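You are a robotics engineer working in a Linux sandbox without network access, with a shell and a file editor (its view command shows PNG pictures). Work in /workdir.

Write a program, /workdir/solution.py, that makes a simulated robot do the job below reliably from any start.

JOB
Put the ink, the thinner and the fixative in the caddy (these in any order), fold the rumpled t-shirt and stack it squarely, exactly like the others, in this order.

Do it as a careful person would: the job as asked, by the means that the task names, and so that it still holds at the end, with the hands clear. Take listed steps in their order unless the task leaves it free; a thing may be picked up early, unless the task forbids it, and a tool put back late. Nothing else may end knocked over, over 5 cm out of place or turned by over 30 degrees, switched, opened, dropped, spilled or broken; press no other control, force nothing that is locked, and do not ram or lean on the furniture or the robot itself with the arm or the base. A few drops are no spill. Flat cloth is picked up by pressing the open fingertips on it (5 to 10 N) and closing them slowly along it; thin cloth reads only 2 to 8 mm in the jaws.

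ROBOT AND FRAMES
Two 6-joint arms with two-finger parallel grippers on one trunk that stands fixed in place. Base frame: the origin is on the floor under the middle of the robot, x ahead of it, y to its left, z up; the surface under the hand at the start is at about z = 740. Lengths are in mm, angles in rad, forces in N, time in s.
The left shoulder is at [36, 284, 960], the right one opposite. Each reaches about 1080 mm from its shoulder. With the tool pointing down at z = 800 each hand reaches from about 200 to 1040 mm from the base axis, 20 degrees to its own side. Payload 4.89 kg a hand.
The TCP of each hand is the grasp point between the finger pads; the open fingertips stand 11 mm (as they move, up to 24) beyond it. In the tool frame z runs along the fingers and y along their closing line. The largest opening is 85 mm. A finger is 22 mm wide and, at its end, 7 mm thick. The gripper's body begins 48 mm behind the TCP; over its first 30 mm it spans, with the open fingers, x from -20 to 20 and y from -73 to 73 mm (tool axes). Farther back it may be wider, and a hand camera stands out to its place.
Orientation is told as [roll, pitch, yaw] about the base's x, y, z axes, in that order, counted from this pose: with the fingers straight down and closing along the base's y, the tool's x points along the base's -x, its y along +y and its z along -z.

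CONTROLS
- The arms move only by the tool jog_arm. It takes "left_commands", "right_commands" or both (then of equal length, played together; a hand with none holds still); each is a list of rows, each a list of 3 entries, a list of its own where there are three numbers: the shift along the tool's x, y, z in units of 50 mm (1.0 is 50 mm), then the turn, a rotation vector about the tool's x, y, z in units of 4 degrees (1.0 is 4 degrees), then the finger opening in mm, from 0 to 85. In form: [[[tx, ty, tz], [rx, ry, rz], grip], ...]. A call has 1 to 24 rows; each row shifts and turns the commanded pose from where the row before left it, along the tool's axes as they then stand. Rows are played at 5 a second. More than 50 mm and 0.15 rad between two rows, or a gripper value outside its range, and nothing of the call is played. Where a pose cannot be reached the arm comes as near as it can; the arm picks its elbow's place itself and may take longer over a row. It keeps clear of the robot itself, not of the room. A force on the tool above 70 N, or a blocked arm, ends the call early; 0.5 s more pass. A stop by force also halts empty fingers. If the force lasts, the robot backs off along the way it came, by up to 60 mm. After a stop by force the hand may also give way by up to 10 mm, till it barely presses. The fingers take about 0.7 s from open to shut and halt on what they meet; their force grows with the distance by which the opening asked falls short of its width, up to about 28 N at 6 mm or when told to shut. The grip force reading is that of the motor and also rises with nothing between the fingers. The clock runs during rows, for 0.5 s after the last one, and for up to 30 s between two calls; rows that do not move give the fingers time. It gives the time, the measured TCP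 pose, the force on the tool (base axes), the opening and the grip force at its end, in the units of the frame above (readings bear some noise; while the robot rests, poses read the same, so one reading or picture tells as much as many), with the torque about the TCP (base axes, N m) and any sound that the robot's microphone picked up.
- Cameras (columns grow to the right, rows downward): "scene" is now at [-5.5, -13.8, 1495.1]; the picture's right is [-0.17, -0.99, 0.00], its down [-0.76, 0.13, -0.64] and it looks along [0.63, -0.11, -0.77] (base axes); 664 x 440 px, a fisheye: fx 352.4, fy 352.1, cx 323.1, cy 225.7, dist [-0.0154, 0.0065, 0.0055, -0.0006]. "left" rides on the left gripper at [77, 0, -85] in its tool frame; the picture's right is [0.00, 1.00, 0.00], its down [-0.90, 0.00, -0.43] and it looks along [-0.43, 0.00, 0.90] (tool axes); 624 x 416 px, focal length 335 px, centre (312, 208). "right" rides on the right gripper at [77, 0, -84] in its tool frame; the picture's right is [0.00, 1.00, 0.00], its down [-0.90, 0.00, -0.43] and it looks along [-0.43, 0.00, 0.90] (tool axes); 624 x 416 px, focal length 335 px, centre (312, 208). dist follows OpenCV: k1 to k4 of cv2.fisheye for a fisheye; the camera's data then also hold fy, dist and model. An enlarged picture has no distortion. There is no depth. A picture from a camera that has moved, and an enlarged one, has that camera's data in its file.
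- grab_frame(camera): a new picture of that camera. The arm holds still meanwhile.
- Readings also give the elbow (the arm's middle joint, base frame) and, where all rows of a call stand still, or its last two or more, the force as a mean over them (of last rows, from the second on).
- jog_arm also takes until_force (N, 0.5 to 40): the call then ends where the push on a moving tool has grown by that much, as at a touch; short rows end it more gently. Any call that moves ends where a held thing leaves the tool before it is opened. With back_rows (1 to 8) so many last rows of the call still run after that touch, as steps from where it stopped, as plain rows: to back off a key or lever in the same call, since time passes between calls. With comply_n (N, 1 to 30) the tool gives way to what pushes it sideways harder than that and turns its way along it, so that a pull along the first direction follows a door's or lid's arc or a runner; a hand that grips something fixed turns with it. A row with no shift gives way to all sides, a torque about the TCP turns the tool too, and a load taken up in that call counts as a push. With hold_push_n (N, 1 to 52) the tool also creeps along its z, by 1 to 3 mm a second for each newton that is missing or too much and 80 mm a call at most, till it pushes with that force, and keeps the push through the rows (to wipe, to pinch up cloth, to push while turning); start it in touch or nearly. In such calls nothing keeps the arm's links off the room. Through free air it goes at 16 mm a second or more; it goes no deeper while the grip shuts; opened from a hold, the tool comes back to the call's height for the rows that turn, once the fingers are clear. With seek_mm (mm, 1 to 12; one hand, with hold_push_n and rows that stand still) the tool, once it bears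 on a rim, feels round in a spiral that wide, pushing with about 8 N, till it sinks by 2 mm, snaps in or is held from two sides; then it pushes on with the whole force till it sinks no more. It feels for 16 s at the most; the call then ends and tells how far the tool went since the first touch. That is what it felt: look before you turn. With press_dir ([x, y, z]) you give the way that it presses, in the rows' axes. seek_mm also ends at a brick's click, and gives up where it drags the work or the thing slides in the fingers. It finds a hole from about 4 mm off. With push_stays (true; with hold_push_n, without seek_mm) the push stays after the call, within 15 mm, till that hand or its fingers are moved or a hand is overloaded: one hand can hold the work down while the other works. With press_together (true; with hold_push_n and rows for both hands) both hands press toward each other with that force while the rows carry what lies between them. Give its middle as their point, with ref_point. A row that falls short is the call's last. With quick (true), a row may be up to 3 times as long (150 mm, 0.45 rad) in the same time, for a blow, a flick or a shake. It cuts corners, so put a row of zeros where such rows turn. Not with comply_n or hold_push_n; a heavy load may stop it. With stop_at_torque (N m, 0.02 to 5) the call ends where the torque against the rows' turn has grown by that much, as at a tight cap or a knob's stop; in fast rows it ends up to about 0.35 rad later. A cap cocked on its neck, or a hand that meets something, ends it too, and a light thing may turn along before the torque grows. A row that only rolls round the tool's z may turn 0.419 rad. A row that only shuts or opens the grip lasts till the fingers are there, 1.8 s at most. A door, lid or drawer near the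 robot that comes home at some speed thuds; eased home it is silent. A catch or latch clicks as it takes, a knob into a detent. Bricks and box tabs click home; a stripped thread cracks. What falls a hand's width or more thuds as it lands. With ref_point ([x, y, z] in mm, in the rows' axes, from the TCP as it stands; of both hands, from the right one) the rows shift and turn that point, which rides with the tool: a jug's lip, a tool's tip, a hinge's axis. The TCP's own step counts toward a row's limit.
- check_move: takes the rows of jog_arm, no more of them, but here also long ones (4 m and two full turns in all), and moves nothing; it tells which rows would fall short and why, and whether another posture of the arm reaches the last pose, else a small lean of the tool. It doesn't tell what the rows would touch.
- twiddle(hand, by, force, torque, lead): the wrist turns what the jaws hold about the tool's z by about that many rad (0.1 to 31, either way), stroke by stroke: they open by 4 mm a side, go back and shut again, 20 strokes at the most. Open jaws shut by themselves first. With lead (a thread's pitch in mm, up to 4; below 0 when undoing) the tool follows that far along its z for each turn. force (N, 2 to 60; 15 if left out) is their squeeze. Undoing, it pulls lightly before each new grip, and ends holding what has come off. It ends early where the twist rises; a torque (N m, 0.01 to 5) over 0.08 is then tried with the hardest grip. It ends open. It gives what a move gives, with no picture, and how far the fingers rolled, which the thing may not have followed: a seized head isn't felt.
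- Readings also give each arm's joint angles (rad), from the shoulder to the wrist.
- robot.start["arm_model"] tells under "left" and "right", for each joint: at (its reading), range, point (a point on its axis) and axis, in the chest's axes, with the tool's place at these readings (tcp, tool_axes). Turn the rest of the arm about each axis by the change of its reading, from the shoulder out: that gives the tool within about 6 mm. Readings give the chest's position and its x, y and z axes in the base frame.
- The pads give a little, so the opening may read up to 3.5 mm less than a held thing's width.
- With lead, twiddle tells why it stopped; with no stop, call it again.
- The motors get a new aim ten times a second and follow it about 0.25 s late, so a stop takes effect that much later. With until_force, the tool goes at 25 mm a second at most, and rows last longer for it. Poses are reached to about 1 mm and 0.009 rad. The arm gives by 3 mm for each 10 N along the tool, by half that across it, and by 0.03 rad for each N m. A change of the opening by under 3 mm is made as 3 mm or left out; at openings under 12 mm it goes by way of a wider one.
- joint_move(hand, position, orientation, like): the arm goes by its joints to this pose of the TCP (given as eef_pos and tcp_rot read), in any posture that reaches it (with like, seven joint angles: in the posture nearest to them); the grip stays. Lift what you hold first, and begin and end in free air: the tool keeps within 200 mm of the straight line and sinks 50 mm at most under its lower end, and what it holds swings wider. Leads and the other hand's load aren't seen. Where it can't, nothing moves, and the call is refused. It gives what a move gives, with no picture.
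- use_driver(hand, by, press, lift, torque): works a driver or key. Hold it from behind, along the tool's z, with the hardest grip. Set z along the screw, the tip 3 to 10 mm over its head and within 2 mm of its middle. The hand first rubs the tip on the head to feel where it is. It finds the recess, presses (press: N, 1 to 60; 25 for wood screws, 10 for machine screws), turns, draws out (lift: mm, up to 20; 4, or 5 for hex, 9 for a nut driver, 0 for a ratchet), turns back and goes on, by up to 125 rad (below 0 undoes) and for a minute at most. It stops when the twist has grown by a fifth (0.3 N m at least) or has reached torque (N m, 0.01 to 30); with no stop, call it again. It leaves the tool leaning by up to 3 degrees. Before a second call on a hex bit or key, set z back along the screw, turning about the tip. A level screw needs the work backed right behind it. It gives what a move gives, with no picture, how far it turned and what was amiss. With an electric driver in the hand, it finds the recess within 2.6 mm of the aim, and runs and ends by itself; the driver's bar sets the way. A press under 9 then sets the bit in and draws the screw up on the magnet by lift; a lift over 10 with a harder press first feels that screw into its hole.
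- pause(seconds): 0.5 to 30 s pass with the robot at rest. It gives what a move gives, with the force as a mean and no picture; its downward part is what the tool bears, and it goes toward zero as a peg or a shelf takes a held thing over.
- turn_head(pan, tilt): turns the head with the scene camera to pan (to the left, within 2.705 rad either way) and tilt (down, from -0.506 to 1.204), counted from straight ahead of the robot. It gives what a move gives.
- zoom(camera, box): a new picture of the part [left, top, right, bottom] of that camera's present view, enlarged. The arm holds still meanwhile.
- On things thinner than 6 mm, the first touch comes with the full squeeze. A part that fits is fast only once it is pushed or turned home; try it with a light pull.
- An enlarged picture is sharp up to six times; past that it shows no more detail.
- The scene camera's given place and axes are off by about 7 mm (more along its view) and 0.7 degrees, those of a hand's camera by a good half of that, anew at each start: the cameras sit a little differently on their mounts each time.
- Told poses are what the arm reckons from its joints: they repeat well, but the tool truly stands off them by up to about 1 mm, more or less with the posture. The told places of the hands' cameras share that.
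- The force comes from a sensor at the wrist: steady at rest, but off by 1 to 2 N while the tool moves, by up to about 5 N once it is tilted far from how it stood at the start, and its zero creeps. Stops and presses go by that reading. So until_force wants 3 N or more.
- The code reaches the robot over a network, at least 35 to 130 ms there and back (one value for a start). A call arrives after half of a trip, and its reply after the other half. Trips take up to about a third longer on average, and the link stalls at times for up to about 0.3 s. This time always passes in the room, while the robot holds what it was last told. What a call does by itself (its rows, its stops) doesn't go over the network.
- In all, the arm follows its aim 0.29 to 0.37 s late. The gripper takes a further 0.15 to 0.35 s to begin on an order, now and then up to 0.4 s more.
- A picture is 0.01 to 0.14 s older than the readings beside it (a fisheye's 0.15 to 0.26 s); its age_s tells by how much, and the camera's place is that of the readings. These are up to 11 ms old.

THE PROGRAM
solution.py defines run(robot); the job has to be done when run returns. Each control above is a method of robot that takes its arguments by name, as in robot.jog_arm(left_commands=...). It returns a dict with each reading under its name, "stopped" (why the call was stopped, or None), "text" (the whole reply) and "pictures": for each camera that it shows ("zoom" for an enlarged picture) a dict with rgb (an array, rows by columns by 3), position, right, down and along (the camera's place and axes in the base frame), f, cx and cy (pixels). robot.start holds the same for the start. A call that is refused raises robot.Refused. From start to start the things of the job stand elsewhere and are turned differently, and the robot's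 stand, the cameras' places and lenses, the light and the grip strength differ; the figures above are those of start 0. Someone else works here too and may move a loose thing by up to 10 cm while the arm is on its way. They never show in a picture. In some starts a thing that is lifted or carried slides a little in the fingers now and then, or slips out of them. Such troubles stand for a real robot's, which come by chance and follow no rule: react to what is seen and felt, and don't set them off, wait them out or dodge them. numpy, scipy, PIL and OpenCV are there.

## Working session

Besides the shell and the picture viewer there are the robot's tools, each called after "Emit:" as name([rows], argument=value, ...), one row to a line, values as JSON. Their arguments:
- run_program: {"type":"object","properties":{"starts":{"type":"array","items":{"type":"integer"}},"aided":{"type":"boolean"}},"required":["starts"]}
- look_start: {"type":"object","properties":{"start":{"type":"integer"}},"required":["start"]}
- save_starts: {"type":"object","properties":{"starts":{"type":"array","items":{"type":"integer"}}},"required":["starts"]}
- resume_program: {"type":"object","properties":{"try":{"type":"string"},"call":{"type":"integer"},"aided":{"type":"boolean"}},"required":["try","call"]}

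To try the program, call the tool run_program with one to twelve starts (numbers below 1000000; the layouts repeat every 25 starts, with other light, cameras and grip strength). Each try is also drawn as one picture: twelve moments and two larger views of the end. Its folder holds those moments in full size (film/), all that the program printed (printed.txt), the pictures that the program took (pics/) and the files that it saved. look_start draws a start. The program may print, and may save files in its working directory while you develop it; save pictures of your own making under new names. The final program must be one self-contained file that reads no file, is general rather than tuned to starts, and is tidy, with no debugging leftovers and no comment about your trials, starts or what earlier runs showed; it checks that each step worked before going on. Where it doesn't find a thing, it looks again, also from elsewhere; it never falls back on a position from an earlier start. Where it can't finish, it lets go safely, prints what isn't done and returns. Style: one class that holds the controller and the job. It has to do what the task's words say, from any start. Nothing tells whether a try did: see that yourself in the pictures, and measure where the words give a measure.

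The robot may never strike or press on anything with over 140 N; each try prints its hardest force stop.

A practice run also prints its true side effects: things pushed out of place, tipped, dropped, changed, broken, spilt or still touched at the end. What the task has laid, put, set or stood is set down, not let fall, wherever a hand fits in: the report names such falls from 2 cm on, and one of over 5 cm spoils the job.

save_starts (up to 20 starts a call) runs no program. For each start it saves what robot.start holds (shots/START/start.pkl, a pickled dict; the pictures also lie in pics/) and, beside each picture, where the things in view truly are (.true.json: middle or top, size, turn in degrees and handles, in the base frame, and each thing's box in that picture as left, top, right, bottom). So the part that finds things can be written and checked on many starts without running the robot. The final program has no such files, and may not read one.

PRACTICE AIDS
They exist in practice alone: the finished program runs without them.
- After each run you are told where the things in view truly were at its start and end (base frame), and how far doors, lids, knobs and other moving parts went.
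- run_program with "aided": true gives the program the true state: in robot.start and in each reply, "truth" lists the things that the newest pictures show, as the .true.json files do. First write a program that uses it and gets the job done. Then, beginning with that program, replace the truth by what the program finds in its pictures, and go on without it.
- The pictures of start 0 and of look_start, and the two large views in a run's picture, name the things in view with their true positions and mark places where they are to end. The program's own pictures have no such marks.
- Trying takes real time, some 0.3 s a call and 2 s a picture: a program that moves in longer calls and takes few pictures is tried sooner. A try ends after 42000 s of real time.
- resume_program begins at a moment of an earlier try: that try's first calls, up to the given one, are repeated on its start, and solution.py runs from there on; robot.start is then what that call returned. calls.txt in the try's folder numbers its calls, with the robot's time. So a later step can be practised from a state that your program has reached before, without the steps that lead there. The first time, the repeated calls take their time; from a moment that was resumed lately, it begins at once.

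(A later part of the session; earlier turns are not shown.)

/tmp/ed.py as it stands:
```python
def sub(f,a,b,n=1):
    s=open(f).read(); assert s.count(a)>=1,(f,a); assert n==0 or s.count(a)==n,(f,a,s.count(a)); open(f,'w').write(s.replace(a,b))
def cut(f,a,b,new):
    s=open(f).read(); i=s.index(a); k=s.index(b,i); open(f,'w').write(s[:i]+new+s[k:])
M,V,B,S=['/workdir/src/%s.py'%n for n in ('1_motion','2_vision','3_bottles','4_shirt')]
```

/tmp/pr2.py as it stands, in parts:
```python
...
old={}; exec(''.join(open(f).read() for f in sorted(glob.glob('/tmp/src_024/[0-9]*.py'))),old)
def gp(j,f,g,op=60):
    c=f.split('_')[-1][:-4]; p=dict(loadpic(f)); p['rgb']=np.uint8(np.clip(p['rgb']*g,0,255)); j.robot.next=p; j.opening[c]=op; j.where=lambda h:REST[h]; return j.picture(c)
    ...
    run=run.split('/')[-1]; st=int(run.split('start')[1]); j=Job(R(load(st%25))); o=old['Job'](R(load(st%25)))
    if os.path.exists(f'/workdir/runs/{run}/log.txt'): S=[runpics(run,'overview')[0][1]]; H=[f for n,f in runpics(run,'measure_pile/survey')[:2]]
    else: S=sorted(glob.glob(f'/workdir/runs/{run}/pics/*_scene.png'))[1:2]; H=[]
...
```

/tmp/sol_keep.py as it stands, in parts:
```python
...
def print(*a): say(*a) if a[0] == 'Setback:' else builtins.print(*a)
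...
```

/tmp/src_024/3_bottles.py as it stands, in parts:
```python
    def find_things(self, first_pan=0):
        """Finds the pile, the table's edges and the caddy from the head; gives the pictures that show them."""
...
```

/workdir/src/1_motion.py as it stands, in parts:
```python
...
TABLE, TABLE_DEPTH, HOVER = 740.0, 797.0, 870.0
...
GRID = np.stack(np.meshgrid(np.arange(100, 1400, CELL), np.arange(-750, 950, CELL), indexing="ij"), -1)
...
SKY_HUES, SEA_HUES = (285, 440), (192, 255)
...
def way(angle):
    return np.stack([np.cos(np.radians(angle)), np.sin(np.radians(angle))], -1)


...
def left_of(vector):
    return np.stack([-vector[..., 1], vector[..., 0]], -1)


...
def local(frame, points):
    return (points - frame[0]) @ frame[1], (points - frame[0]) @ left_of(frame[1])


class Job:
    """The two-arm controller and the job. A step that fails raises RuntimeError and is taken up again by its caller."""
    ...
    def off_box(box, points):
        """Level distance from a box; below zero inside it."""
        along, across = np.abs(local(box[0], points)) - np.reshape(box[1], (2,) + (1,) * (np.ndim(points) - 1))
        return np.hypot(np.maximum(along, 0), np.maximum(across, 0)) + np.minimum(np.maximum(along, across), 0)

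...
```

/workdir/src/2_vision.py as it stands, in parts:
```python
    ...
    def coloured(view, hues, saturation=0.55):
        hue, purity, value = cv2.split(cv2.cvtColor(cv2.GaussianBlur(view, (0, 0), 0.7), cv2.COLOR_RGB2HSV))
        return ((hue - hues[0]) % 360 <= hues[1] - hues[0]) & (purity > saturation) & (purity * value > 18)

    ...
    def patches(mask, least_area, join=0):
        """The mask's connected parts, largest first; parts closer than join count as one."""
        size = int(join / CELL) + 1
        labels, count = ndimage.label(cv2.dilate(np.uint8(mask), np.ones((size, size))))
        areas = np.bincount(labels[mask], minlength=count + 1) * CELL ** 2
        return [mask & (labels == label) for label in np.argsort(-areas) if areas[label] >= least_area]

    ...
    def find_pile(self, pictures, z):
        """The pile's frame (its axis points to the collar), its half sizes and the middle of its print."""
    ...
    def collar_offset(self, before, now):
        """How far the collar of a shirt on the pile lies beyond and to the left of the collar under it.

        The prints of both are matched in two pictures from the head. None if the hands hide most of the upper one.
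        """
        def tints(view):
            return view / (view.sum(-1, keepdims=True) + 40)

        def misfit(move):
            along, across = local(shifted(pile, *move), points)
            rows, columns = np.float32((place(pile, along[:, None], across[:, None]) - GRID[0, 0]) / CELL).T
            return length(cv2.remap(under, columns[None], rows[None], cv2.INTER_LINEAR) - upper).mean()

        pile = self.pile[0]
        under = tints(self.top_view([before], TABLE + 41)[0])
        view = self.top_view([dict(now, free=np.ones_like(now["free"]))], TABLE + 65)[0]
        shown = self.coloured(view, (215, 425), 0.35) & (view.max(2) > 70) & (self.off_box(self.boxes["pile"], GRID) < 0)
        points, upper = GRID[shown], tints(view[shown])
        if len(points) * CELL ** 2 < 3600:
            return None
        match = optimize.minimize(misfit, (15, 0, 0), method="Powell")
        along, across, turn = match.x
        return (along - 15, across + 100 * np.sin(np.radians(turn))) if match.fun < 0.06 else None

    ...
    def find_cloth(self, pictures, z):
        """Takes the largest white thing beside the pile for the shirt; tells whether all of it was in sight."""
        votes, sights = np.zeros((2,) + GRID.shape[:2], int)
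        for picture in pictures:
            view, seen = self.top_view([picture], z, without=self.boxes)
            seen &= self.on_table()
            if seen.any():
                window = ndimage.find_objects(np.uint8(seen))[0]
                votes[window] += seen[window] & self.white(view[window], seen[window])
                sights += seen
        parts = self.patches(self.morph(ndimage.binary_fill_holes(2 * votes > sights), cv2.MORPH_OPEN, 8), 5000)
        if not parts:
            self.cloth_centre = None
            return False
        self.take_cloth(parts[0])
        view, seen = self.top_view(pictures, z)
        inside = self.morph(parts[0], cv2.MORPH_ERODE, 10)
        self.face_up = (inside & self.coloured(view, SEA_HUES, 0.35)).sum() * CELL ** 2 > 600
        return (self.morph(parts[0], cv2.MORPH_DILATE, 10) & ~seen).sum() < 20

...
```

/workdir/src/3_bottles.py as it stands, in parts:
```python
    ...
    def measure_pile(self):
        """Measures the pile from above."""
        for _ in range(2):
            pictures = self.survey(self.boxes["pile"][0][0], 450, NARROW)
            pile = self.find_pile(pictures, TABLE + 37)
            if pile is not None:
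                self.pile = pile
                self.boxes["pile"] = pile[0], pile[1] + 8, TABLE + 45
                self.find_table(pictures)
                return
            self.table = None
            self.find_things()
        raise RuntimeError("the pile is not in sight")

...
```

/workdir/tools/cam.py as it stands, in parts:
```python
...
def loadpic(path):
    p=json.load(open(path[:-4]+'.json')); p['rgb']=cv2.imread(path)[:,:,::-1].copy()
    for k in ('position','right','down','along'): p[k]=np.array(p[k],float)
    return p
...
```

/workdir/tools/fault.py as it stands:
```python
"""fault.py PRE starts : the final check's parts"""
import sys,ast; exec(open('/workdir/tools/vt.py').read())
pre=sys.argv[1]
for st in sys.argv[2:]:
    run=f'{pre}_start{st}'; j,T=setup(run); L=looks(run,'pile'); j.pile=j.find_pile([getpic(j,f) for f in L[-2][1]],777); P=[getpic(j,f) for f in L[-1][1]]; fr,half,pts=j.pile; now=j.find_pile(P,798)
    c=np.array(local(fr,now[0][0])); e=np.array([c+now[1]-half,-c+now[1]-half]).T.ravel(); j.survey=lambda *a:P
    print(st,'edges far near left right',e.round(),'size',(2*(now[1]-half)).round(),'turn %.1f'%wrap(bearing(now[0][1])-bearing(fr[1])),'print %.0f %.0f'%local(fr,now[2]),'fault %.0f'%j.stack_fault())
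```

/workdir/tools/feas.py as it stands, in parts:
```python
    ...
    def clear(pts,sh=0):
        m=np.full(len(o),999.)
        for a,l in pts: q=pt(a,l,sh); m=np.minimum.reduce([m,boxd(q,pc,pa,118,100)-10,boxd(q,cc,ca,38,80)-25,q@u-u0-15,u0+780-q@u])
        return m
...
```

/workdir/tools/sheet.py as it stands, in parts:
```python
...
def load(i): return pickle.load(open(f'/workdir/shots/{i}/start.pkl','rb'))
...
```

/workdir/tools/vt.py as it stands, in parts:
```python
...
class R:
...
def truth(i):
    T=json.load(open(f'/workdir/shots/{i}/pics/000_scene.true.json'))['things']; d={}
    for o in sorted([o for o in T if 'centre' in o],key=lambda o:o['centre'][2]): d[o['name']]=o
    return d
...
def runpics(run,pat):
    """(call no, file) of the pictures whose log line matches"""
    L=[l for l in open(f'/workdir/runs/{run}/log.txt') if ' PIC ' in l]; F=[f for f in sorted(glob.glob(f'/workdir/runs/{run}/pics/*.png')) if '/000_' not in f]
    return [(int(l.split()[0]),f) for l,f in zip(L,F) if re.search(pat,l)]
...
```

View /workdir/view/a.png

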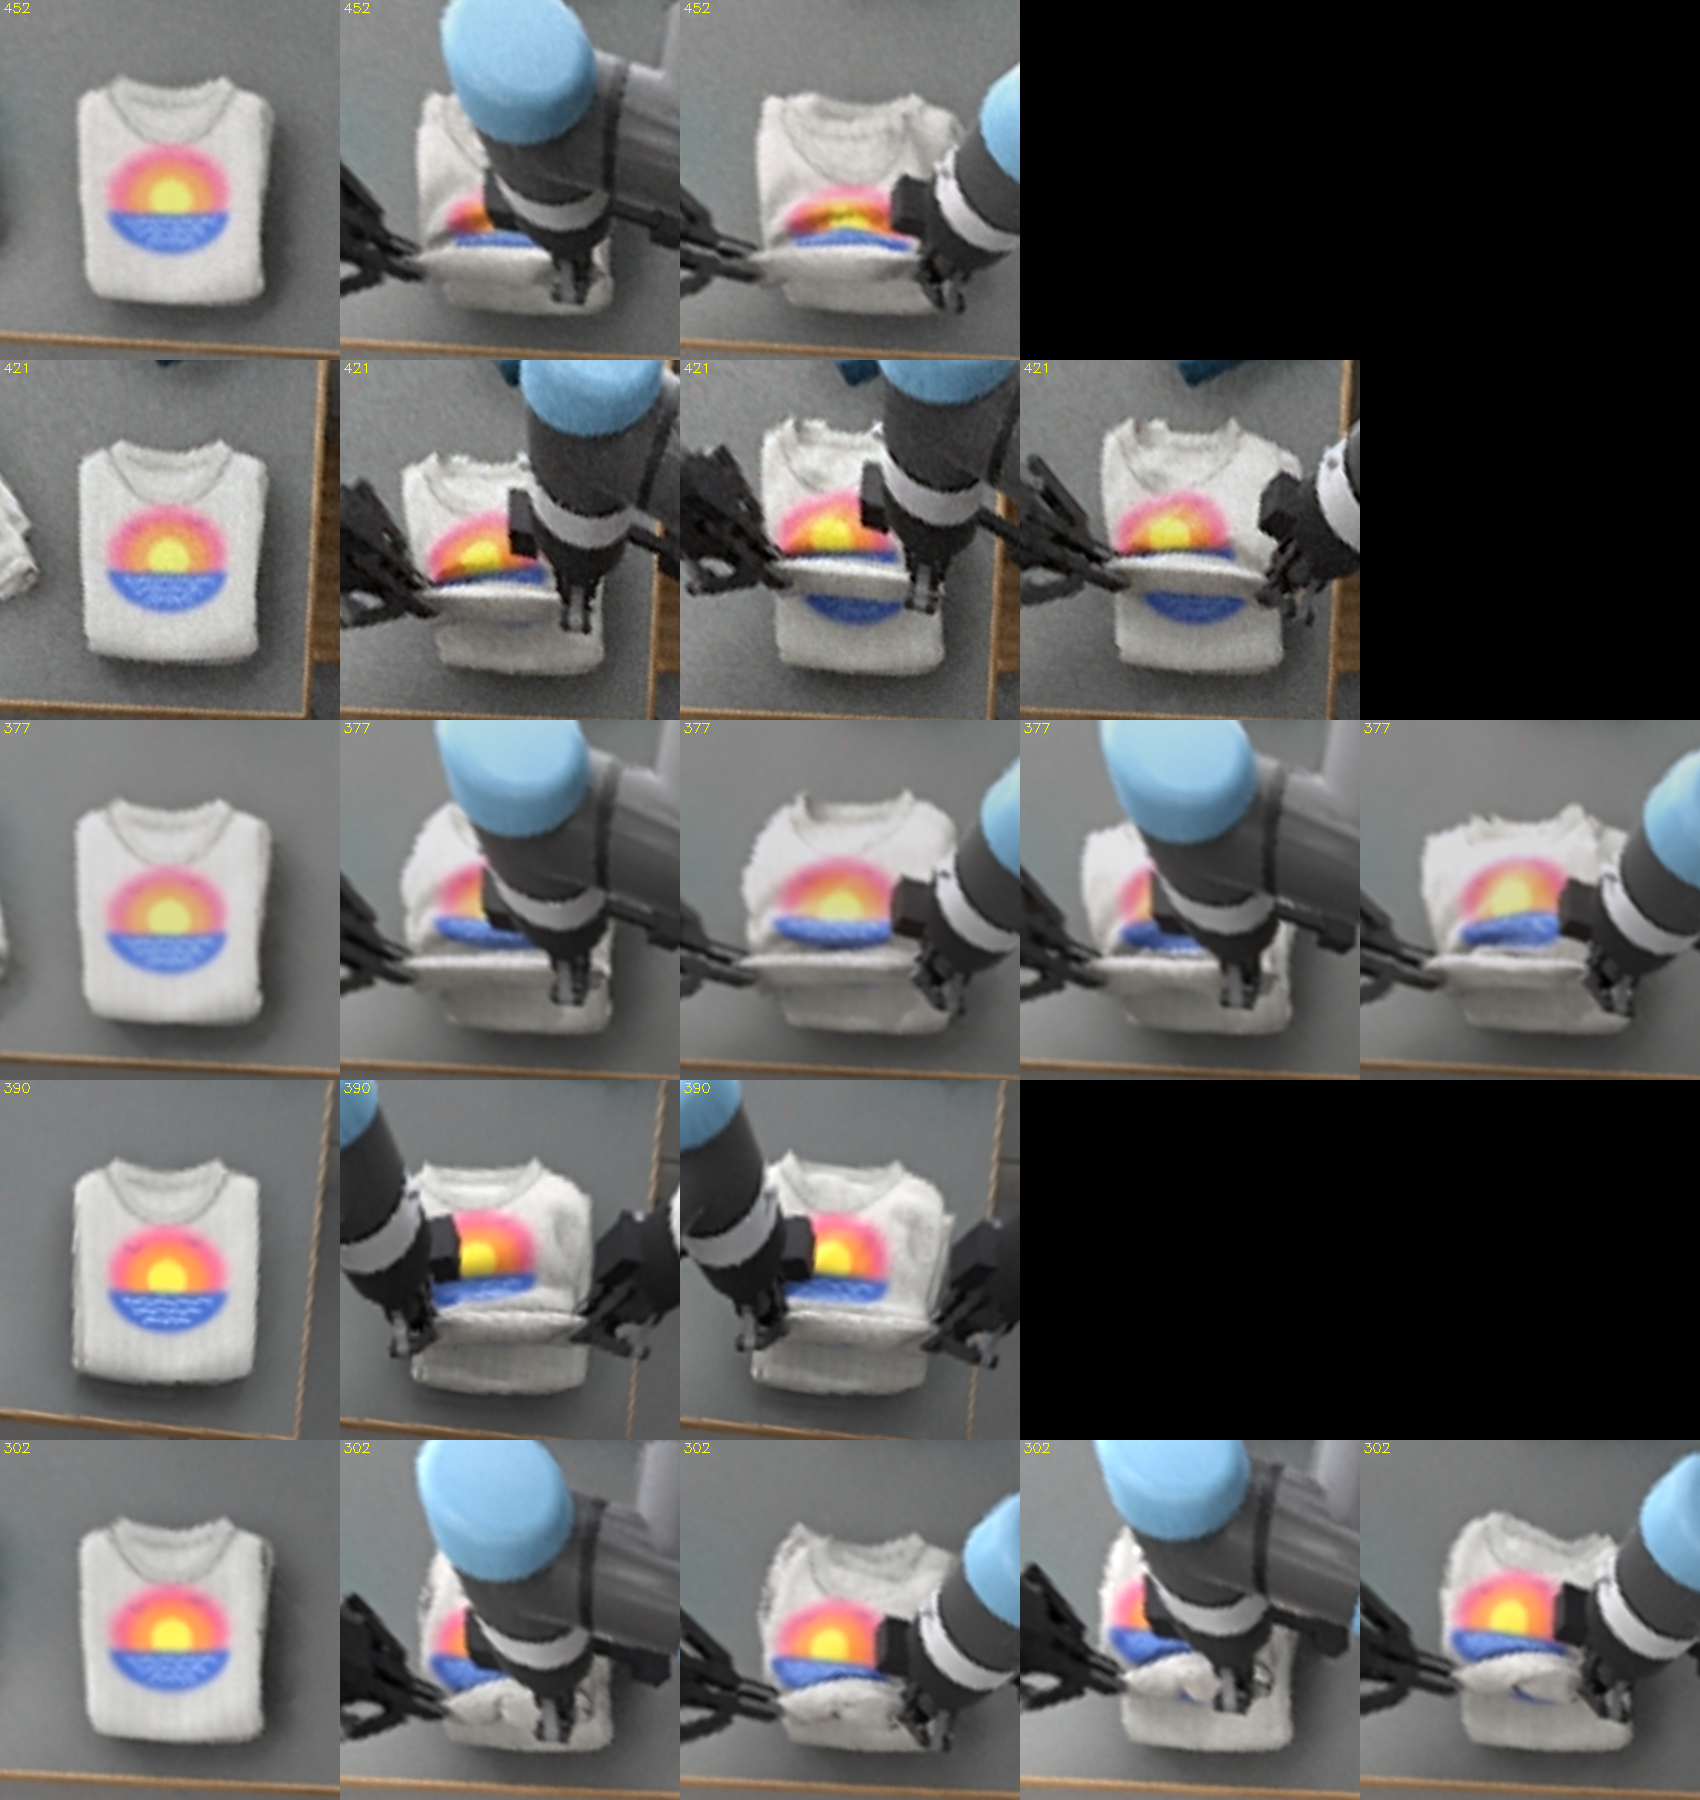

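```bash
cd /workdir && cat > /tmp/p2.py <<'E'
exec(open('/tmp/ed.py').read())
sub(B,'''        """Measures the pile from above."""
        for _ in range(2):
            pictures = self.survey''','''        """Measures the pile from above."""
        for _ in range(2):
            if self.table is None:
                self.find_things()
            pictures = self.survey''')
sub(B,'''            self.table = None
            self.find_things()
        raise RuntimeError("the pile is not in sight")''','''            self.table = None
        raise RuntimeError("the pile is not in sight")''')
sub(V,'''        shown = self.coloured(view, (215, 425), 0.35) & (view.max(2) > 70) & (self.off_box(self.boxes["pile"], GRID) < 0)
        points, upper''','''        shown = self.coloured(view, (215, 425), 0.28) & (view.max(2) > 70) & (self.off_box(self.boxes["pile"], GRID) < 0)
        shown = self.patches(shown, 0, join=8)[0]
        points, upper''')
sub(V,"self.coloured(view, SEA_HUES, 0.35)","self.coloured(view, SEA_HUES, 0.27)")
E
python3 /tmp/p2.py; grep -n 'self.table\b' src/*.py | cut -c1-160
cat > /tmp/co.py <<'E'
exec(open('/tmp/pr2.py').read().split("if __name__")[0])
for run in sorted(glob.glob('/workdir/runs/02[2-4]_start*'))[int(sys.argv[1])::2]:
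    run=run.split('/')[-1]; st=int(run.split('start')[1]); j=Job(R(load(st%25))); o=old['Job'](R(load(st%25)))
    L=runpics(run,r' stack/overview| stack/lay_squarely\S* PIC')
    if not L: continue
    H=[f for n,f in runpics(run,'measure_pile/survey')[:2]]; pile=j.find_pile([gp(j,f,1) for f in H],777)
    for q in (j,o): q.pile=pile; q.boxes['pile']=pile[0],pile[1]+8,785
    before=dict(runpics(run,r' stack/overview')); out=run[4:]
    for n,f in L:
        if n in before: b=f; continue
        top=np.percentile(loadpic(b)['rgb'].min(2),98.5); g=max(1,290/top)
        r=[q.collar_offset(gp(q,b,k),gp(q,f,k)) for q,k in ((o,1),(j,1),(o,g),(j,g))]
        print(out,n,' | '.join('  None ' if x is None else '%3.0f %3.0f'%x for x in r),flush=True)
E
(python3 /tmp/co.py 0 > /tmp/o0.txt 2>&1 & python3 /tmp/co.py 1 > /tmp/o1.txt 2>&1; wait); cat /tmp/o0.txt /tmp/o1.txt
```

```text
src/1_motion.py:95:        self.table = self.pile = None
src/1_motion.py:199:        return TABLE_DEPTH - (local(self.table, body[:, :2])[0] + body[:, 3]).max() if self.table else np.inf
src/2_vision.py:71:            pose[:2] -= max(50 - self.wall_room(self.body(hand, self.fit(hand, pose))), 0) * self.table[1]
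src/2_vision.py:199:        self.table = centre + front * back + right * leftward, -left_of(leftward)
src/2_vision.py:202:        along, across = local(self.table, GRID)
src/3_bottles.py:5:            if self.table is None:
src/3_bottles.py:20:            if self.table is None:
src/3_bottles.py:29:            self.table = None
src/3_bottles.py:52:            for picture in self.survey(place(self.table, along, across), 450, (-250, -50)):
src/4_shirt.py:126:        depth, sideways = local(self.table, points)
src/4_shirt.py:210:            cost += np.maximum(local(self.table, spots + side * 270 * way(turned))[0] - TABLE_DEPTH + 130, 0)
start302 185   None  |   None  |   None  |   None 
start302 187 -26   4 | -26   5 | -25   3 |   None 
start302 191   None  |   None  |   None  |   None 
start302 193   2   5 |   2   5 |   2   2 |   1   5
start313 171 -20  12 | -19  12 | -19  13 | -19  12
start313 174  -2  10 |  -2  10 |   None  |  -2  11
start315 169   6  10 |   6  10 |   6  12 |   5  11
start317 171  15 -21 |  15 -21 |  15 -18 |  14 -20
start317 174   2  -5 |   1  -6 |   1  -2 |   1  -5
start319 169 -19 -20 | -19 -20 | -19 -21 | -19 -21
start319 171   1  -5 |   1  -5 |   1  -5 |   1  -5
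start321 223  -7  25 |  -7  25 |   None  |   None 
start321 226  -1   7 |  -1   8 |   None  |   None 
start307 186  10 -20 |  10 -21 |   None  |  10 -21
start307 189   None  |   1   5 |   None  |   None 
start307 191  -4  19 |  -4  19 |  -3  18 |  -3  20
start307 195   None  |   4   1 |   None  |   None 
start307 197   2   9 |   2   8 |   2   7 |   2   7
start311 165  -6  -2 |  -6  -2 |  -6  -2 |  -6  -2
start336 165   8   3 |   8   3 |   8   2 |   8   2
start348 179   5  16 |   5  15 |   5  17 |   6  18
start348 181   1  -3 |   1  -3 |   None  |   1  -3
start355 165  15 -27 |  15 -27 |  15 -28 |  15 -27
start355 168  -1  -3 |  -1  -3 |  -1  -3 |  -1  -1
start355 320   4  52 |   4  51 |   4  52 |   4  51
start355 323   3  22 |   4  20 |   3  21 |   3  20
start355 326   2   3 |   3  -0 |   0   2 |   0   1
start377 215   None  |   None  |   None  |   None 
start377 217  -3   4 |  -2   4 |   None  |   None 
start377 431   None  |   None  |   None  |   None 
start377 433   4  29 |   5  27 |   None  |   None 
start386 165  10  -7 |  10  -6 |  11  -7 |  11  -7
start386 167  -1  -7 |  -1  -7 |  -1  -8 |  -1  -7
start396 190  -4  26 |  -3  25 |  -3  26 |  -4  24
start396 193   1   6 |   1   5 |   1   5 |   1   5
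start421 203 -23  49 | -23  49 |   None  |   None 
start421 206   None  |   0  25 |   None  |   None 
start421 208   None  |  -1  30 |   None  |   None 
start446 202  -4  13 |  -4  14 |   None  |  -3  16
start305 193  20 -13 |  20 -12 |  20 -12 |  20 -12
start305 195  -2 -12 |  -1 -12 |  -2 -12 |  -2 -12
start314 171   0  -1 |   0  -1 |   0  -1 |   0  -1
start316 169   5  15 |   6  15 |   5  16 |   5  16
start316 172   0  -0 |   1  -1 |  -0   2 |   0   0
start318 180 -16  20 | -16  20 | -16  20 | -16  19
start318 183   2   1 |   2   3 |   None  |   2   2
start320 170  16  -1 |  16  -1 |  16  -2 |  16  -1
start320 172  -1   1 |  -1   2 |  -1   0 |  -1   1
start323 183 -40  66 |   None  |   None  | -38  61
start323 186   None  |   8  12 |   None  |   8  13
start323 188   None  |   8  14 |   None  |   8  14
start310 165   6 -11 |   6 -11 |   7 -11 |   7 -11
start322 165  -6   1 |  -6   1 |  -6   3 |  -6   1
start330 166  -4  12 |  -4  12 |  -4  13 |  -4  12
start346 315   4  16 |   4  16 |   None  |   None 
start346 318   1  -2 |   1  -2 |   None  |   1  -3
start371 208   8   8 |   8   7 |   None  |   8   7
start380 165  17  24 |  17  25 |  17  23 |  17  23
start380 168  -0   1 |  -1   2 |  -0   2 |  -0   2
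start390 165   1  38 |   1  38 |   2  36 |   1  38
start390 168   2   6 |   2   5 |   1   4 |   1   6
start398 180   8  19 |   8  18 |   8  18 |   8  18
start398 183   2  -2 |   2  -1 |   2  -3 |   1  -1
start405 165  -3 -12 |  -3 -12 |  -3 -11 |  -3 -11
start452 376   None  |   None  |   None  |   None 
start452 378   None  |   None  |   None  |   None 
```

```bash
cd /workdir && grep 'stack_fault.*PIC' runs/024_start386/log.txt | cut -c1-420; python3 - <<'E'
import json
T=json.load(open('/workdir/shots/11/pics/000_scene.true.json'))['things']
for o in T:
    if 'shirt' in o['name']: print({k:v for k,v in o.items() if k!='box'})
E
cat /tmp/fault.py
```

```text
174 t=340.9 stack_fault/survey/picture PIC 39 right {'own_corners': [[429, -93, 786], [449, -210, 792], [402, -111, 812], [413, -213, 800]], 'neck': [487, -164, 783], 'top_z': 823, 'lies_open': 0.27, 'centre': [369, -156, 797], 'size': None, 'yaw': None}
176 t=342.7 stack_fault/survey/picture PIC 40 right 
{'name': 'painted t-shirt', 'centre': [816.0, -136.0, 772.0], 'corners': [[734.0, -59.0, 743.0], [830.0, -262.0, 748.0], [899.0, -205.0, 742.0], [776.0, -21.0, 743.0]], 'top_z': 851.0, 'own_corners': [[739.0, -118.0, 741.0], [811.0, -130.0, 741.0], [836.0, -244.0, 741.0], [785.0, -47.0, 741.0]], 'lies_open': 0.21, 'neck': [891.0, -181.0, 745.0]}
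{'name': 'folded white t-shirt', 'centre': [387.0, -160.0, 771.0], 'size': [189.0, 229.0, 21.0], 'yaw': -91.0, 'tilt': 0, 'foot_top_z': [761.0, 782.0]}
{'name': 'folded white t-shirt', 'centre': [397.0, -158.0, 750.0], 'size': [189.0, 229.0, 21.0], 'yaw': -94.0, 'tilt': 0, 'foot_top_z': [738.0, 762.0]}
import sys; A_=sys.argv; __name__='x'; exec(open('/workdir/tools/looks.py').read())
for st in A_[2:]:
    run=f'{A_[1]}_start{st}'; j=Job(R(load(int(st)%25))); G,_=logged(run); f0=[g for g in G if 'measure_pile' in g['tag']][-1]['f'][:2]; f1=[g for g in G if 'stack_fault' in g['tag']][-1]['f']
    fr,half,m0=j.find_pile([getpic(j,f) for f in f0],777); now=j.find_pile([getpic(j,f) for f in f1],798); c=np.array(local(fr,now[0][0]))
    print(st,'pile',2*half,'stack',2*now[1],'centre',c,'turn %.1f'%wrap(bearing(now[0][1])-bearing(fr[1])),'print',np.array(local(fr,now[2]))-local(fr,m0))
```

```bash
cd /workdir && cat > /tmp/bias.py <<'E'
exec(open('/tmp/pr2.py').read().split("if __name__")[0])
import ast
rows=[]
for run in sorted(glob.glob('/workdir/runs/02[2-4]_start*')):
    run=run.split('/')[-1]; st=int(run.split('start')[1]); last=None; T=truth(st%25)['folded white t-shirt']
    for l in open(f'/workdir/runs/{run}/log.txt'):
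        if l.startswith('   collar_offset'): v=[float(x) for x in re.findall(r'-?[\d.]+(?:e-?\d+)?',l)]; last=v or None
        if 'stack_fault' in l and 'PIC' in l and '{' in l:
            d=ast.literal_eval(l[l.index('{'):]); ax=way(T['yaw']+90); c=np.array(T['centre'][:2]); ax=ax if ax[0]>0 else -ax; fr=(c,ax)
            neck=np.array(local(fr,np.array(d['neck'][:2]))); cen=np.array(local(fr,np.array(d['centre'][:2]))); t=np.array([(c-[0,0])@ax,(c-[0,0])@left_of(ax)])/700
            if last: rows.append([st,st%25,*last,*neck,*cen,*t*100,d['top_z']]); print('%4d L%-2d landing %4.0f %4.0f  neck %4.0f %4.0f centre %4.0f %4.0f  slope%% %4.0f %4.0f top %d'%tuple(rows[-1]),'open',d['lies_open'])
rows=np.array(rows); ok=(np.abs(rows[:,2])<10)&(np.abs(rows[:,3])<14); r=rows[ok]
for k in (0,1):
    A=np.c_[np.ones(len(r)),r[:,8+k]/100]; y=r[:,4+k]-r[:,2+k]; s=np.linalg.lstsq(A,y,rcond=None)[0]; print(k,s,y.std(),(y-A@s).std())
E
python3 /tmp/bias.py
```

```text
 302 L2  landing    2    5  neck   93  -16 centre  -13   -2  slope%   52   52 top 833 open 0.25
 305 L5  landing   -2  -13  neck  103  -14 centre  -25   -6  slope%   59  -11 top 821 open 0.29
 313 L13 landing   -2   10  neck  108   11 centre   -7   12  slope%   57   10 top 826 open 0.25Traceback (most recent call last):
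  File "/tmp/bias.py", line 5, in <module>
    run=run.split('/')[-1]; st=int(run.split('start')[1]); last=None; T=truth(st%25)['folded white t-shirt']
                                                                        ~~~~~~~~~~~~^^^^^^^^^^^^^^^^^^^^^^^^
KeyError: 'folded white t-shirt'
```

```bash
cd /workdir && sed -i "s/T=truth(st%25)\['folded white t-shirt'\]/T=sorted([v for k,v in truth(st%25).items() if k.startswith('folded')],key=lambda o:o['centre'][2])[-1]/" /tmp/bias.py && python3 /tmp/bias.py
```

```text
 302 L2  landing    2    5  neck   93  -16 centre  -13   -2  slope%   52   52 top 833 open 0.25
 305 L5  landing   -2  -13  neck  103  -14 centre  -25   -6  slope%   59  -11 top 821 open 0.29
 313 L13 landing   -2   10  neck  108   11 centre   -7   12  slope%   57   10 top 826 open 0.25Traceback (most recent call last):
  File "/tmp/bias.py", line 5, in <module>
    run=run.split('/')[-1]; st=int(run.split('start')[1]); last=None; T=sorted([v for k,v in truth(st%25).items() if k.startswith('folded')],key=lambda o:o['centre'][2])[-1]
                                                                        ~~~~~~~~~~~~~~~~~~~~~~~~~~~~~~~~~~~~~~~~~~~~~~~~~~~~~~~~~~~~~~~~~~~~~~~~~~~~~~~~~~~~~~~~~~~~~~~~~^^^^
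IndexError: list index out of range
```

```bash
cd /workdir && python3 - <<'E'
import json
for i in range(25):
    T=json.load(open(f'/workdir/shots/{i}/pics/000_scene.true.json'))['things']
    print(i,[(o['name'][:8],o.get('centre'),o.get('yaw')) for o in T if 'folded' in o['name']])
E
```

```text
0 [('folded w', [384.0, -141.0, 771.0], -88.0), ('folded w', [394.0, -137.0, 750.0], -91.0)]
1 [('folded w', [350.0, -118.0, 771.0], -88.0), ('folded w', [360.0, -112.0, 750.0], -90.0)]
2 [('folded w', [515.0, 27.0, 771.0], -132.0), ('folded w', [527.0, 23.0, 750.0], -135.0)]
3 [('folded w', [389.0, -192.0, 771.0], -91.0), ('folded w', [399.0, -190.0, 750.0], -94.0)]
4 [('folded w', [350.0, -141.0, 771.0], -90.0), ('folded w', [360.0, -138.0, 750.0], -92.0)]
5 [('folded w', [409.0, -93.0, 771.0], -92.0), ('folded w', [419.0, -92.0, 750.0], -95.0)]
6 []
7 [('folded w', [492.0, -386.0, 771.0], -87.0), ('folded w', [502.0, -380.0, 750.0], -90.0)]
8 [('folded w', [399.0, -123.0, 771.0], -89.0), ('folded w', [409.0, -119.0, 750.0], -91.0)]
9 [('folded w', [353.0, -160.0, 771.0], -89.0)]
10 [('folded w', [401.0, -61.0, 771.0], -90.0), ('folded w', [411.0, -58.0, 750.0], -92.0)]
11 [('folded w', [387.0, -160.0, 771.0], -91.0), ('folded w', [397.0, -158.0, 750.0], -94.0)]
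12 [('folded w', [353.0, -160.0, 771.0], -89.0), ('folded w', [363.0, -156.0, 750.0], -91.0)]
13 [('folded w', [407.0, 3.0, 771.0], -99.0), ('folded w', [417.0, 0.0, 750.0], -102.0)]
14 []
15 [('folded w', [398.0, -94.0, 771.0], -85.0), ('folded w', [410.0, -86.0, 750.0], -88.0)]
16 []
17 [('folded w', [402.0, -205.0, 771.0], -89.0), ('folded w', [412.0, -201.0, 750.0], -92.0)]
18 [('folded w', [336.0, 19.0, 771.0], -89.0)]
19 [('folded w', [392.0, -210.0, 771.0], -90.0), ('folded w', [402.0, -208.0, 750.0], -93.0)]
20 [('folded w', [457.0, -211.0, 771.0], -92.0), ('folded w', [467.0, -210.0, 750.0], -94.0)]
21 [('folded w', [486.0, -82.0, 771.0], -133.0), ('folded w', [497.0, -86.0, 750.0], -135.0)]
22 []
23 [('folded w', [419.0, -150.0, 771.0], -134.0), ('folded w', [429.0, -155.0, 750.0], -136.0)]
24 [('folded w', [343.0, -136.0, 771.0], -86.0), ('folded w', [355.0, -130.0, 750.0], -89.0)]
```

```bash
cd /workdir && python3 - <<'E'
s=open('/tmp/bias.py').read()
s=s.replace("T=sorted([v for k,v in truth(st%25).items() if k.startswith('folded')],key=lambda o:o['centre'][2])[-1]","T=truth(st%25).get('folded white t-shirt')\n    if not T or T['centre'][2]<765: continue")
open('/tmp/bias.py','w').write(s)
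E
python3 /tmp/bias.py
```

```text
 302 L2  landing    2    5  neck   93  -16 centre  -13   -2  slope%   52   52 top 833 open 0.25
 305 L5  landing   -2  -13  neck  103  -14 centre  -25   -6  slope%   59  -11 top 821 open 0.29
 313 L13 landing   -2   10  neck  108   11 centre   -7   12  slope%   57   10 top 826 open 0.25
 315 L15 landing    6   11  neck  115   19 centre   -8    5  slope%   55  -18 top 822 open 0.29
 317 L17 landing    2   -5  neck  101    1 centre  -21    9  slope%   57  -30 top 825 open 0.25
 318 L18 landing    2    1  neck  105   -4 centre   -3   -2  slope%   48    2 top 820 open 0.26
 319 L19 landing    1   -5  neck  105   -8 centre   -6    4  slope%   56  -30 top 819 open 0.25
 320 L20 landing   -1    1  neck  101    6 centre  -20    1  slope%   66  -28 top 822 open 0.29
 321 L21 landing   -0    8  neck  104   -9 centre   -0  -11  slope%   59   39 top 821 open 0.26
 307 L7  landing    2    9  neck  104    4 centre  -19   -1  slope%   67  -59 top 818 open 0.3
 310 L10 landing    6  -11  neck  113  -20 centre   -8    3  slope%   57   -9 top 819 open 0.27
 311 L11 landing   -6   -1  neck   98    3 centre  -16    2  slope%   56  -22 top 826 open 0.25
 330 L5  landing   -4   12  neck   95    1 centre  -18    4  slope%   59  -11 top 825 open 0.24
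 336 L11 landing    8    3  neck  116    8 centre   -1    2  slope%   56  -22 top 818 open 0.27
 346 L21 landing    1   -3  neck  118   -5 centre  -17   -7  slope%   59   39 top 825 open 0.33
 348 L23 landing    1   -3  neck  112  -10 centre  -12   -5  slope%   58   26 top 818 open 0.27
 355 L5  landing   -1   -3  neck  102    7 centre  -26   22  slope%   59  -11 top 819 open 0.29
 355 L5  landing    2    3  neck   99  -23 centre  -17  -17  slope%   59  -11 top 820 open 0.27
 371 L21 landing    8    7  neck  118   -6 centre   -5   -6  slope%   59   39 top 819 open 0.31
 377 L2  landing   -3    5  neck  110   -6 centre  -13    4  slope%   52   52 top 820 open 0.3
 380 L5  landing   -0    1  neck  108    4 centre  -22    0  slope%   59  -11 top 820 open 0.28
 386 L11 landing   -1   -7  neck  100   -2 centre  -18    4  slope%   56  -22 top 823 open 0.27
 390 L15 landing    1    7  neck  109    5 centre  -13   -1  slope%   55  -18 top 818 open 0.28
 396 L21 landing    1    6  neck  113   -4 centre   -9   -4  slope%   59   39 top 820 open 0.28
 398 L23 landing    2   -2  neck  107  -11 centre  -16   -5  slope%   58   26 top 820 open 0.27
 405 L5  landing   -3  -12  neck  103   -9 centre  -26   -6  slope%   59  -11 top 826 open 0.29
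 446 L21 landing   -4   13  neck  106   -5 centre  -12    4  slope%   59   39 top 819 open 0.28
0 [104.6   1.5] 5.248531027579366 5.248228435745647
1 [ -4.3 -17.8] 9.099103588102444 7.440296986810092
```

```bash
cd /workdir && python3 - <<'E'
exec(open('/tmp/ed.py').read())
sub(V,'free=np.ones_like(now["free"]))], TABLE + 65)','free=np.ones_like(now["free"]))], TABLE + 78)')
sub(V,"(15, 0, 0), method","(8, 0, 0), method")
sub(V,"return (along - 15, across","return (along - 8, across")
s=open('/tmp/co.py').read()
s=s.replace("for run in sorted","""_min=optimize.minimize; F_=[]
def mm(*a,**k): r=_min(*a,**k); F_.append((r.fun,*r.x)); return r
optimize.minimize=mm
for run in sorted""",1)
s=s.replace("r=[q.collar_offset(gp(q,b,k),gp(q,f,k)) for q,k in ((o,1),(j,1),(o,g),(j,g))]","""r=[]
        for q,k in ((o,1),(j,1),(j,g)):
            F_.clear(); x=q.collar_offset(gp(q,b,k),gp(q,f,k)); r.append(('  None ' if x is None else '%3.0f %3.0f'%x)+(' [%.3f %3.0f %3.0f %3.0f]'%F_[0] if F_ else ' '*20))""").replace("' | '.join('  None ' if x is None else '%3.0f %3.0f'%x for x in r)","' | '.join(r)")
open('/tmp/co2.py','w').write(s)
E
(python3 /tmp/co2.py 0 > /tmp/o0.txt 2>&1 & python3 /tmp/co2.py 1 > /tmp/o1.txt 2>&1; wait); cat /tmp/o0.txt /tmp/o1.txt | cut -c6-
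```

```text
302 185   None                      |   None                      |   None                     
302 187 -26   4 [0.025 -11  19  -8] | -25  -2 [0.030 -17  12  -8] | -25  -3 [0.028 -17  11  -8]
302 191   None                      |   None                      |   None                     
302 193   2   5 [0.025  17  20  -9] |   2  -2 [0.029  10  13  -9] |   2  -3 [0.028  10  12  -9]
313 171 -20  12 [0.028  -5  12  -0] | -20  10 [0.032 -12  10  -0] | -19  10 [0.052 -11  10   0]
313 174  -2  10 [0.044  13  12  -1] |  -3   8 [0.028   5  10  -1] |  -3   9 [0.043   5  11  -1]
315 169   6  10 [0.019  21  13  -2] |   5  16 [0.019  13  16  -0] |   5  16 [0.026  13  16  -0]
317 171  15 -21 [0.023  30 -21  -0] |  14 -16 [0.027  22 -16  -0] |  13 -14 [0.031  21 -17   1]
317 174   2  -5 [0.025  17 -12   4] |   1  -1 [0.029   9  -7   4] |  -0  -0 [0.039   8 -10   5]
319 169 -19 -20 [0.020  -4 -18  -1] | -19 -16 [0.021 -11 -14  -1] | -19 -17 [0.042 -11 -15  -1]
319 171   1  -5 [0.039  16 -10   3] |   0  -0 [0.021   8  -6   3] |   0  -1 [0.040   8  -7   3]
321 223  -7  25 [0.036   8  13   7] |  -8  19 [0.035   0   6   8] |   None  [0.065  -0   8   7]
321 226  -1   7 [0.053  14  -0   4] |  -1   1 [0.039   7  -7   5] |   None  [0.072   6  -5   4]
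307 186  10 -20 [0.025  25 -12  -4] |   8 -13 [0.024  16  -3  -6] |   8 -12 [0.044  16  -3  -5]
307 189   None                      |  -1  14 [0.029   7  11   2] |   None                     
307 191  -4  19 [0.030  11   4   9] |  -5  28 [0.033   3  12   9] |  -4  28 [0.041   4  11  10]
307 195   None                      |   None                      |   None                     
307 197   2   9 [0.031  17  -4   7] |   0  16 [0.035   8   4   7] |   1  15 [0.039   9   4   7]
311 165  -6  -2 [0.023   9  -4   1] |  -6   3 [0.023   2  -0   2] |  -6   2 [0.030   2  -1   2]
336 165   8   3 [0.017  23   2   0] |   8   7 [0.018  16   6   1] |   8   7 [0.027  16   5   1]
348 179   5  16 [0.038  20  10   4] |   4  10 [0.034  12   5   3] |   5  13 [0.051  13   7   4]
348 181   1  -3 [0.023  16   0  -2] |  -0  -8 [0.024   8  -4  -2] |   0  -8 [0.037   8  -4  -2]
355 165  15 -27 [0.021  30 -10 -10] |  14 -23 [0.025  22  -7  -9] |  14 -23 [0.029  22  -8  -9]
355 168  -1  -3 [0.021  14   5  -5] |  -2  -1 [0.025   6   7  -4] |  -2   0 [0.029   6   7  -4]
355 320   4  52 [0.027  19  34  11] |   3  54 [0.029  11  36  10] |   3  54 [0.033  11  36  10]
355 323   3  22 [0.026  18  16   4] |   3  23 [0.028  11  18   3] |   2  24 [0.034  10  18   3]
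355 326   2   3 [0.027  17   3  -0] |   2   2 [0.029  10   5  -2] |   1   4 [0.037   9   5  -0]
377 215   None                      |   None                      |   None                     
377 217  -3   4 [0.024  12   8  -3] |  -2  -3 [0.025   6   2  -3] |   None                     
377 431   None                      |   None                      |   None                     
377 433   4  29 [0.021  19  14   8] |   5  20 [0.028  13   8   7] |   None                     
386 165  10  -7 [0.023  25   2  -5] |  10  -2 [0.023  18   5  -4] |  10  -3 [0.033  18   5  -5]
386 167  -1  -7 [0.024  14   2  -5] |  -2  -3 [0.023   6   5  -5] |  -1  -4 [0.034   7   5  -5]
396 190  -4  26 [0.033  11  18   5] |  -4  19 [0.034   4  11   4] |  -4  19 [0.051   4  11   5]
396 193   1   6 [0.035  16   5   1] |  -0  -1 [0.035   8  -2   0] |  -0  -1 [0.052   8  -1   0]
421 203 -23  49 [0.041  -8  29  12] | -24  45 [0.042 -16  23  13] |   None  [0.066 -15  23  12]
421 206   None  [0.074  15  17   4] |  -1  21 [0.041   7  12   5] |   None  [0.067   7  12   6]
421 208   None  [0.076  13  20   7] |  -2  27 [0.038   6  15   7] |   None                     
446 202  -4  13 [0.042  11   8   3] |  -4   8 [0.044   4   2   4] |  -3  10 [0.045   5   3   4]
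305 193  20 -13 [0.022  35 -26   7] |  19 -11 [0.023  27 -24   8] |  19 -10 [0.032  27 -24   8]
305 195  -2 -12 [0.021  13 -25   7] |  -2 -10 [0.023   6 -23   8] |  -3 -11 [0.029   5 -23   7]
314 171   0  -1 [0.027  15  -3   1] |  -0   4 [0.028   8   1   2] |   1   0 [0.033   9   0   0]
316 169   5  15 [0.028  20  -1   9] |   5  20 [0.031  13   4   9] |   5  20 [0.040  13   4   9]
316 172   0  -0 [0.024  15  -7   3] |  -0   5 [0.028   8  -1   3] |  -1   6 [0.036   7  -2   4]
318 180 -16  20 [0.017  -1  13   4] | -16  19 [0.020  -8  12   4] | -15  18 [0.042  -7  11   4]
318 183   2   1 [0.034  17   5  -2] |   2   1 [0.023  10   4  -2] |   3   1 [0.045  11   3  -1]
320 170  16  -1 [0.023  31   1  -1] |  14   3 [0.025  22   5  -1] |  14   4 [0.042  22   5  -1]
320 172  -1   1 [0.023  14   2  -1] |  -3   6 [0.024   5   7  -1] |  -3   5 [0.042   5   7  -1]
323 183 -40  66 [0.026 -25  34  19] | -41  63 [0.032 -33  30  19] | -40  63 [0.033 -32  30  19]
323 186   None  [0.060  22  15  -2] |   7   9 [0.034  15  12  -2] |   7   9 [0.045  15  12  -1]
323 188   None  [0.066  19  19   4] |   7  12 [0.036  15  13  -1] |   8  10 [0.041  16  12  -1]
310 165   6 -11 [0.015  21  -7  -2] |   5 -11 [0.015  13  -6  -3] |   6 -10 [0.022  14  -6  -3]
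322 165  -6   1 [0.022   9  -9   6] |  -5   2 [0.023   3  -8   6] |  -6   2 [0.031   2  -7   6]
330 166  -4  12 [0.028  11  -2   8] |  -5  13 [0.031   3  -0   8] |  -5  14 [0.042   3   0   8]
346 315   4  16 [0.035  19   5   6] |   4  10 [0.039  12  -1   6] |   4  11 [0.060  12   1   6]
346 318   1  -2 [0.033  16  -5   2] |   1  -8 [0.037   9 -11   2] |   0  -8 [0.059   8 -10   1]
371 208   8   8 [0.016  23   4   2] |   7   2 [0.020  15  -2   2] |   7   1 [0.026  15  -2   2]
380 165  17  24 [0.025  32  19   3] |  16  27 [0.025  24  21   3] |  16  26 [0.033  24  20   3]
380 168  -0   1 [0.021  15   5  -2] |  -1   4 [0.021   7   7  -2] |  -1   3 [0.027   7   7  -2]
390 165   1  38 [0.026  16  30   5] |   1  40 [0.028   9  32   4] |   1  39 [0.041   9  31   5]
390 168   2   6 [0.026  17  15  -5] |   1   9 [0.029   9  18  -5] |   1  10 [0.037   9  18  -5]
398 180   8  19 [0.022  23  14   3] |   8  14 [0.025  16  10   2] |   7  14 [0.038  15   9   3]
398 183   2  -2 [0.026  17   2  -2] |   1  -5 [0.031   9  -2  -2] |   1  -5 [0.040   9  -3  -2]
405 165  -3 -12 [0.026  12 -22   6] |  -3 -10 [0.027   5 -20   6] |  -3  -8 [0.030   5 -19   6]
452 376   None                      |   None                      |   None                     
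452 378   None                      |   None  [0.067 -28  -4  -1] |   None                     
```

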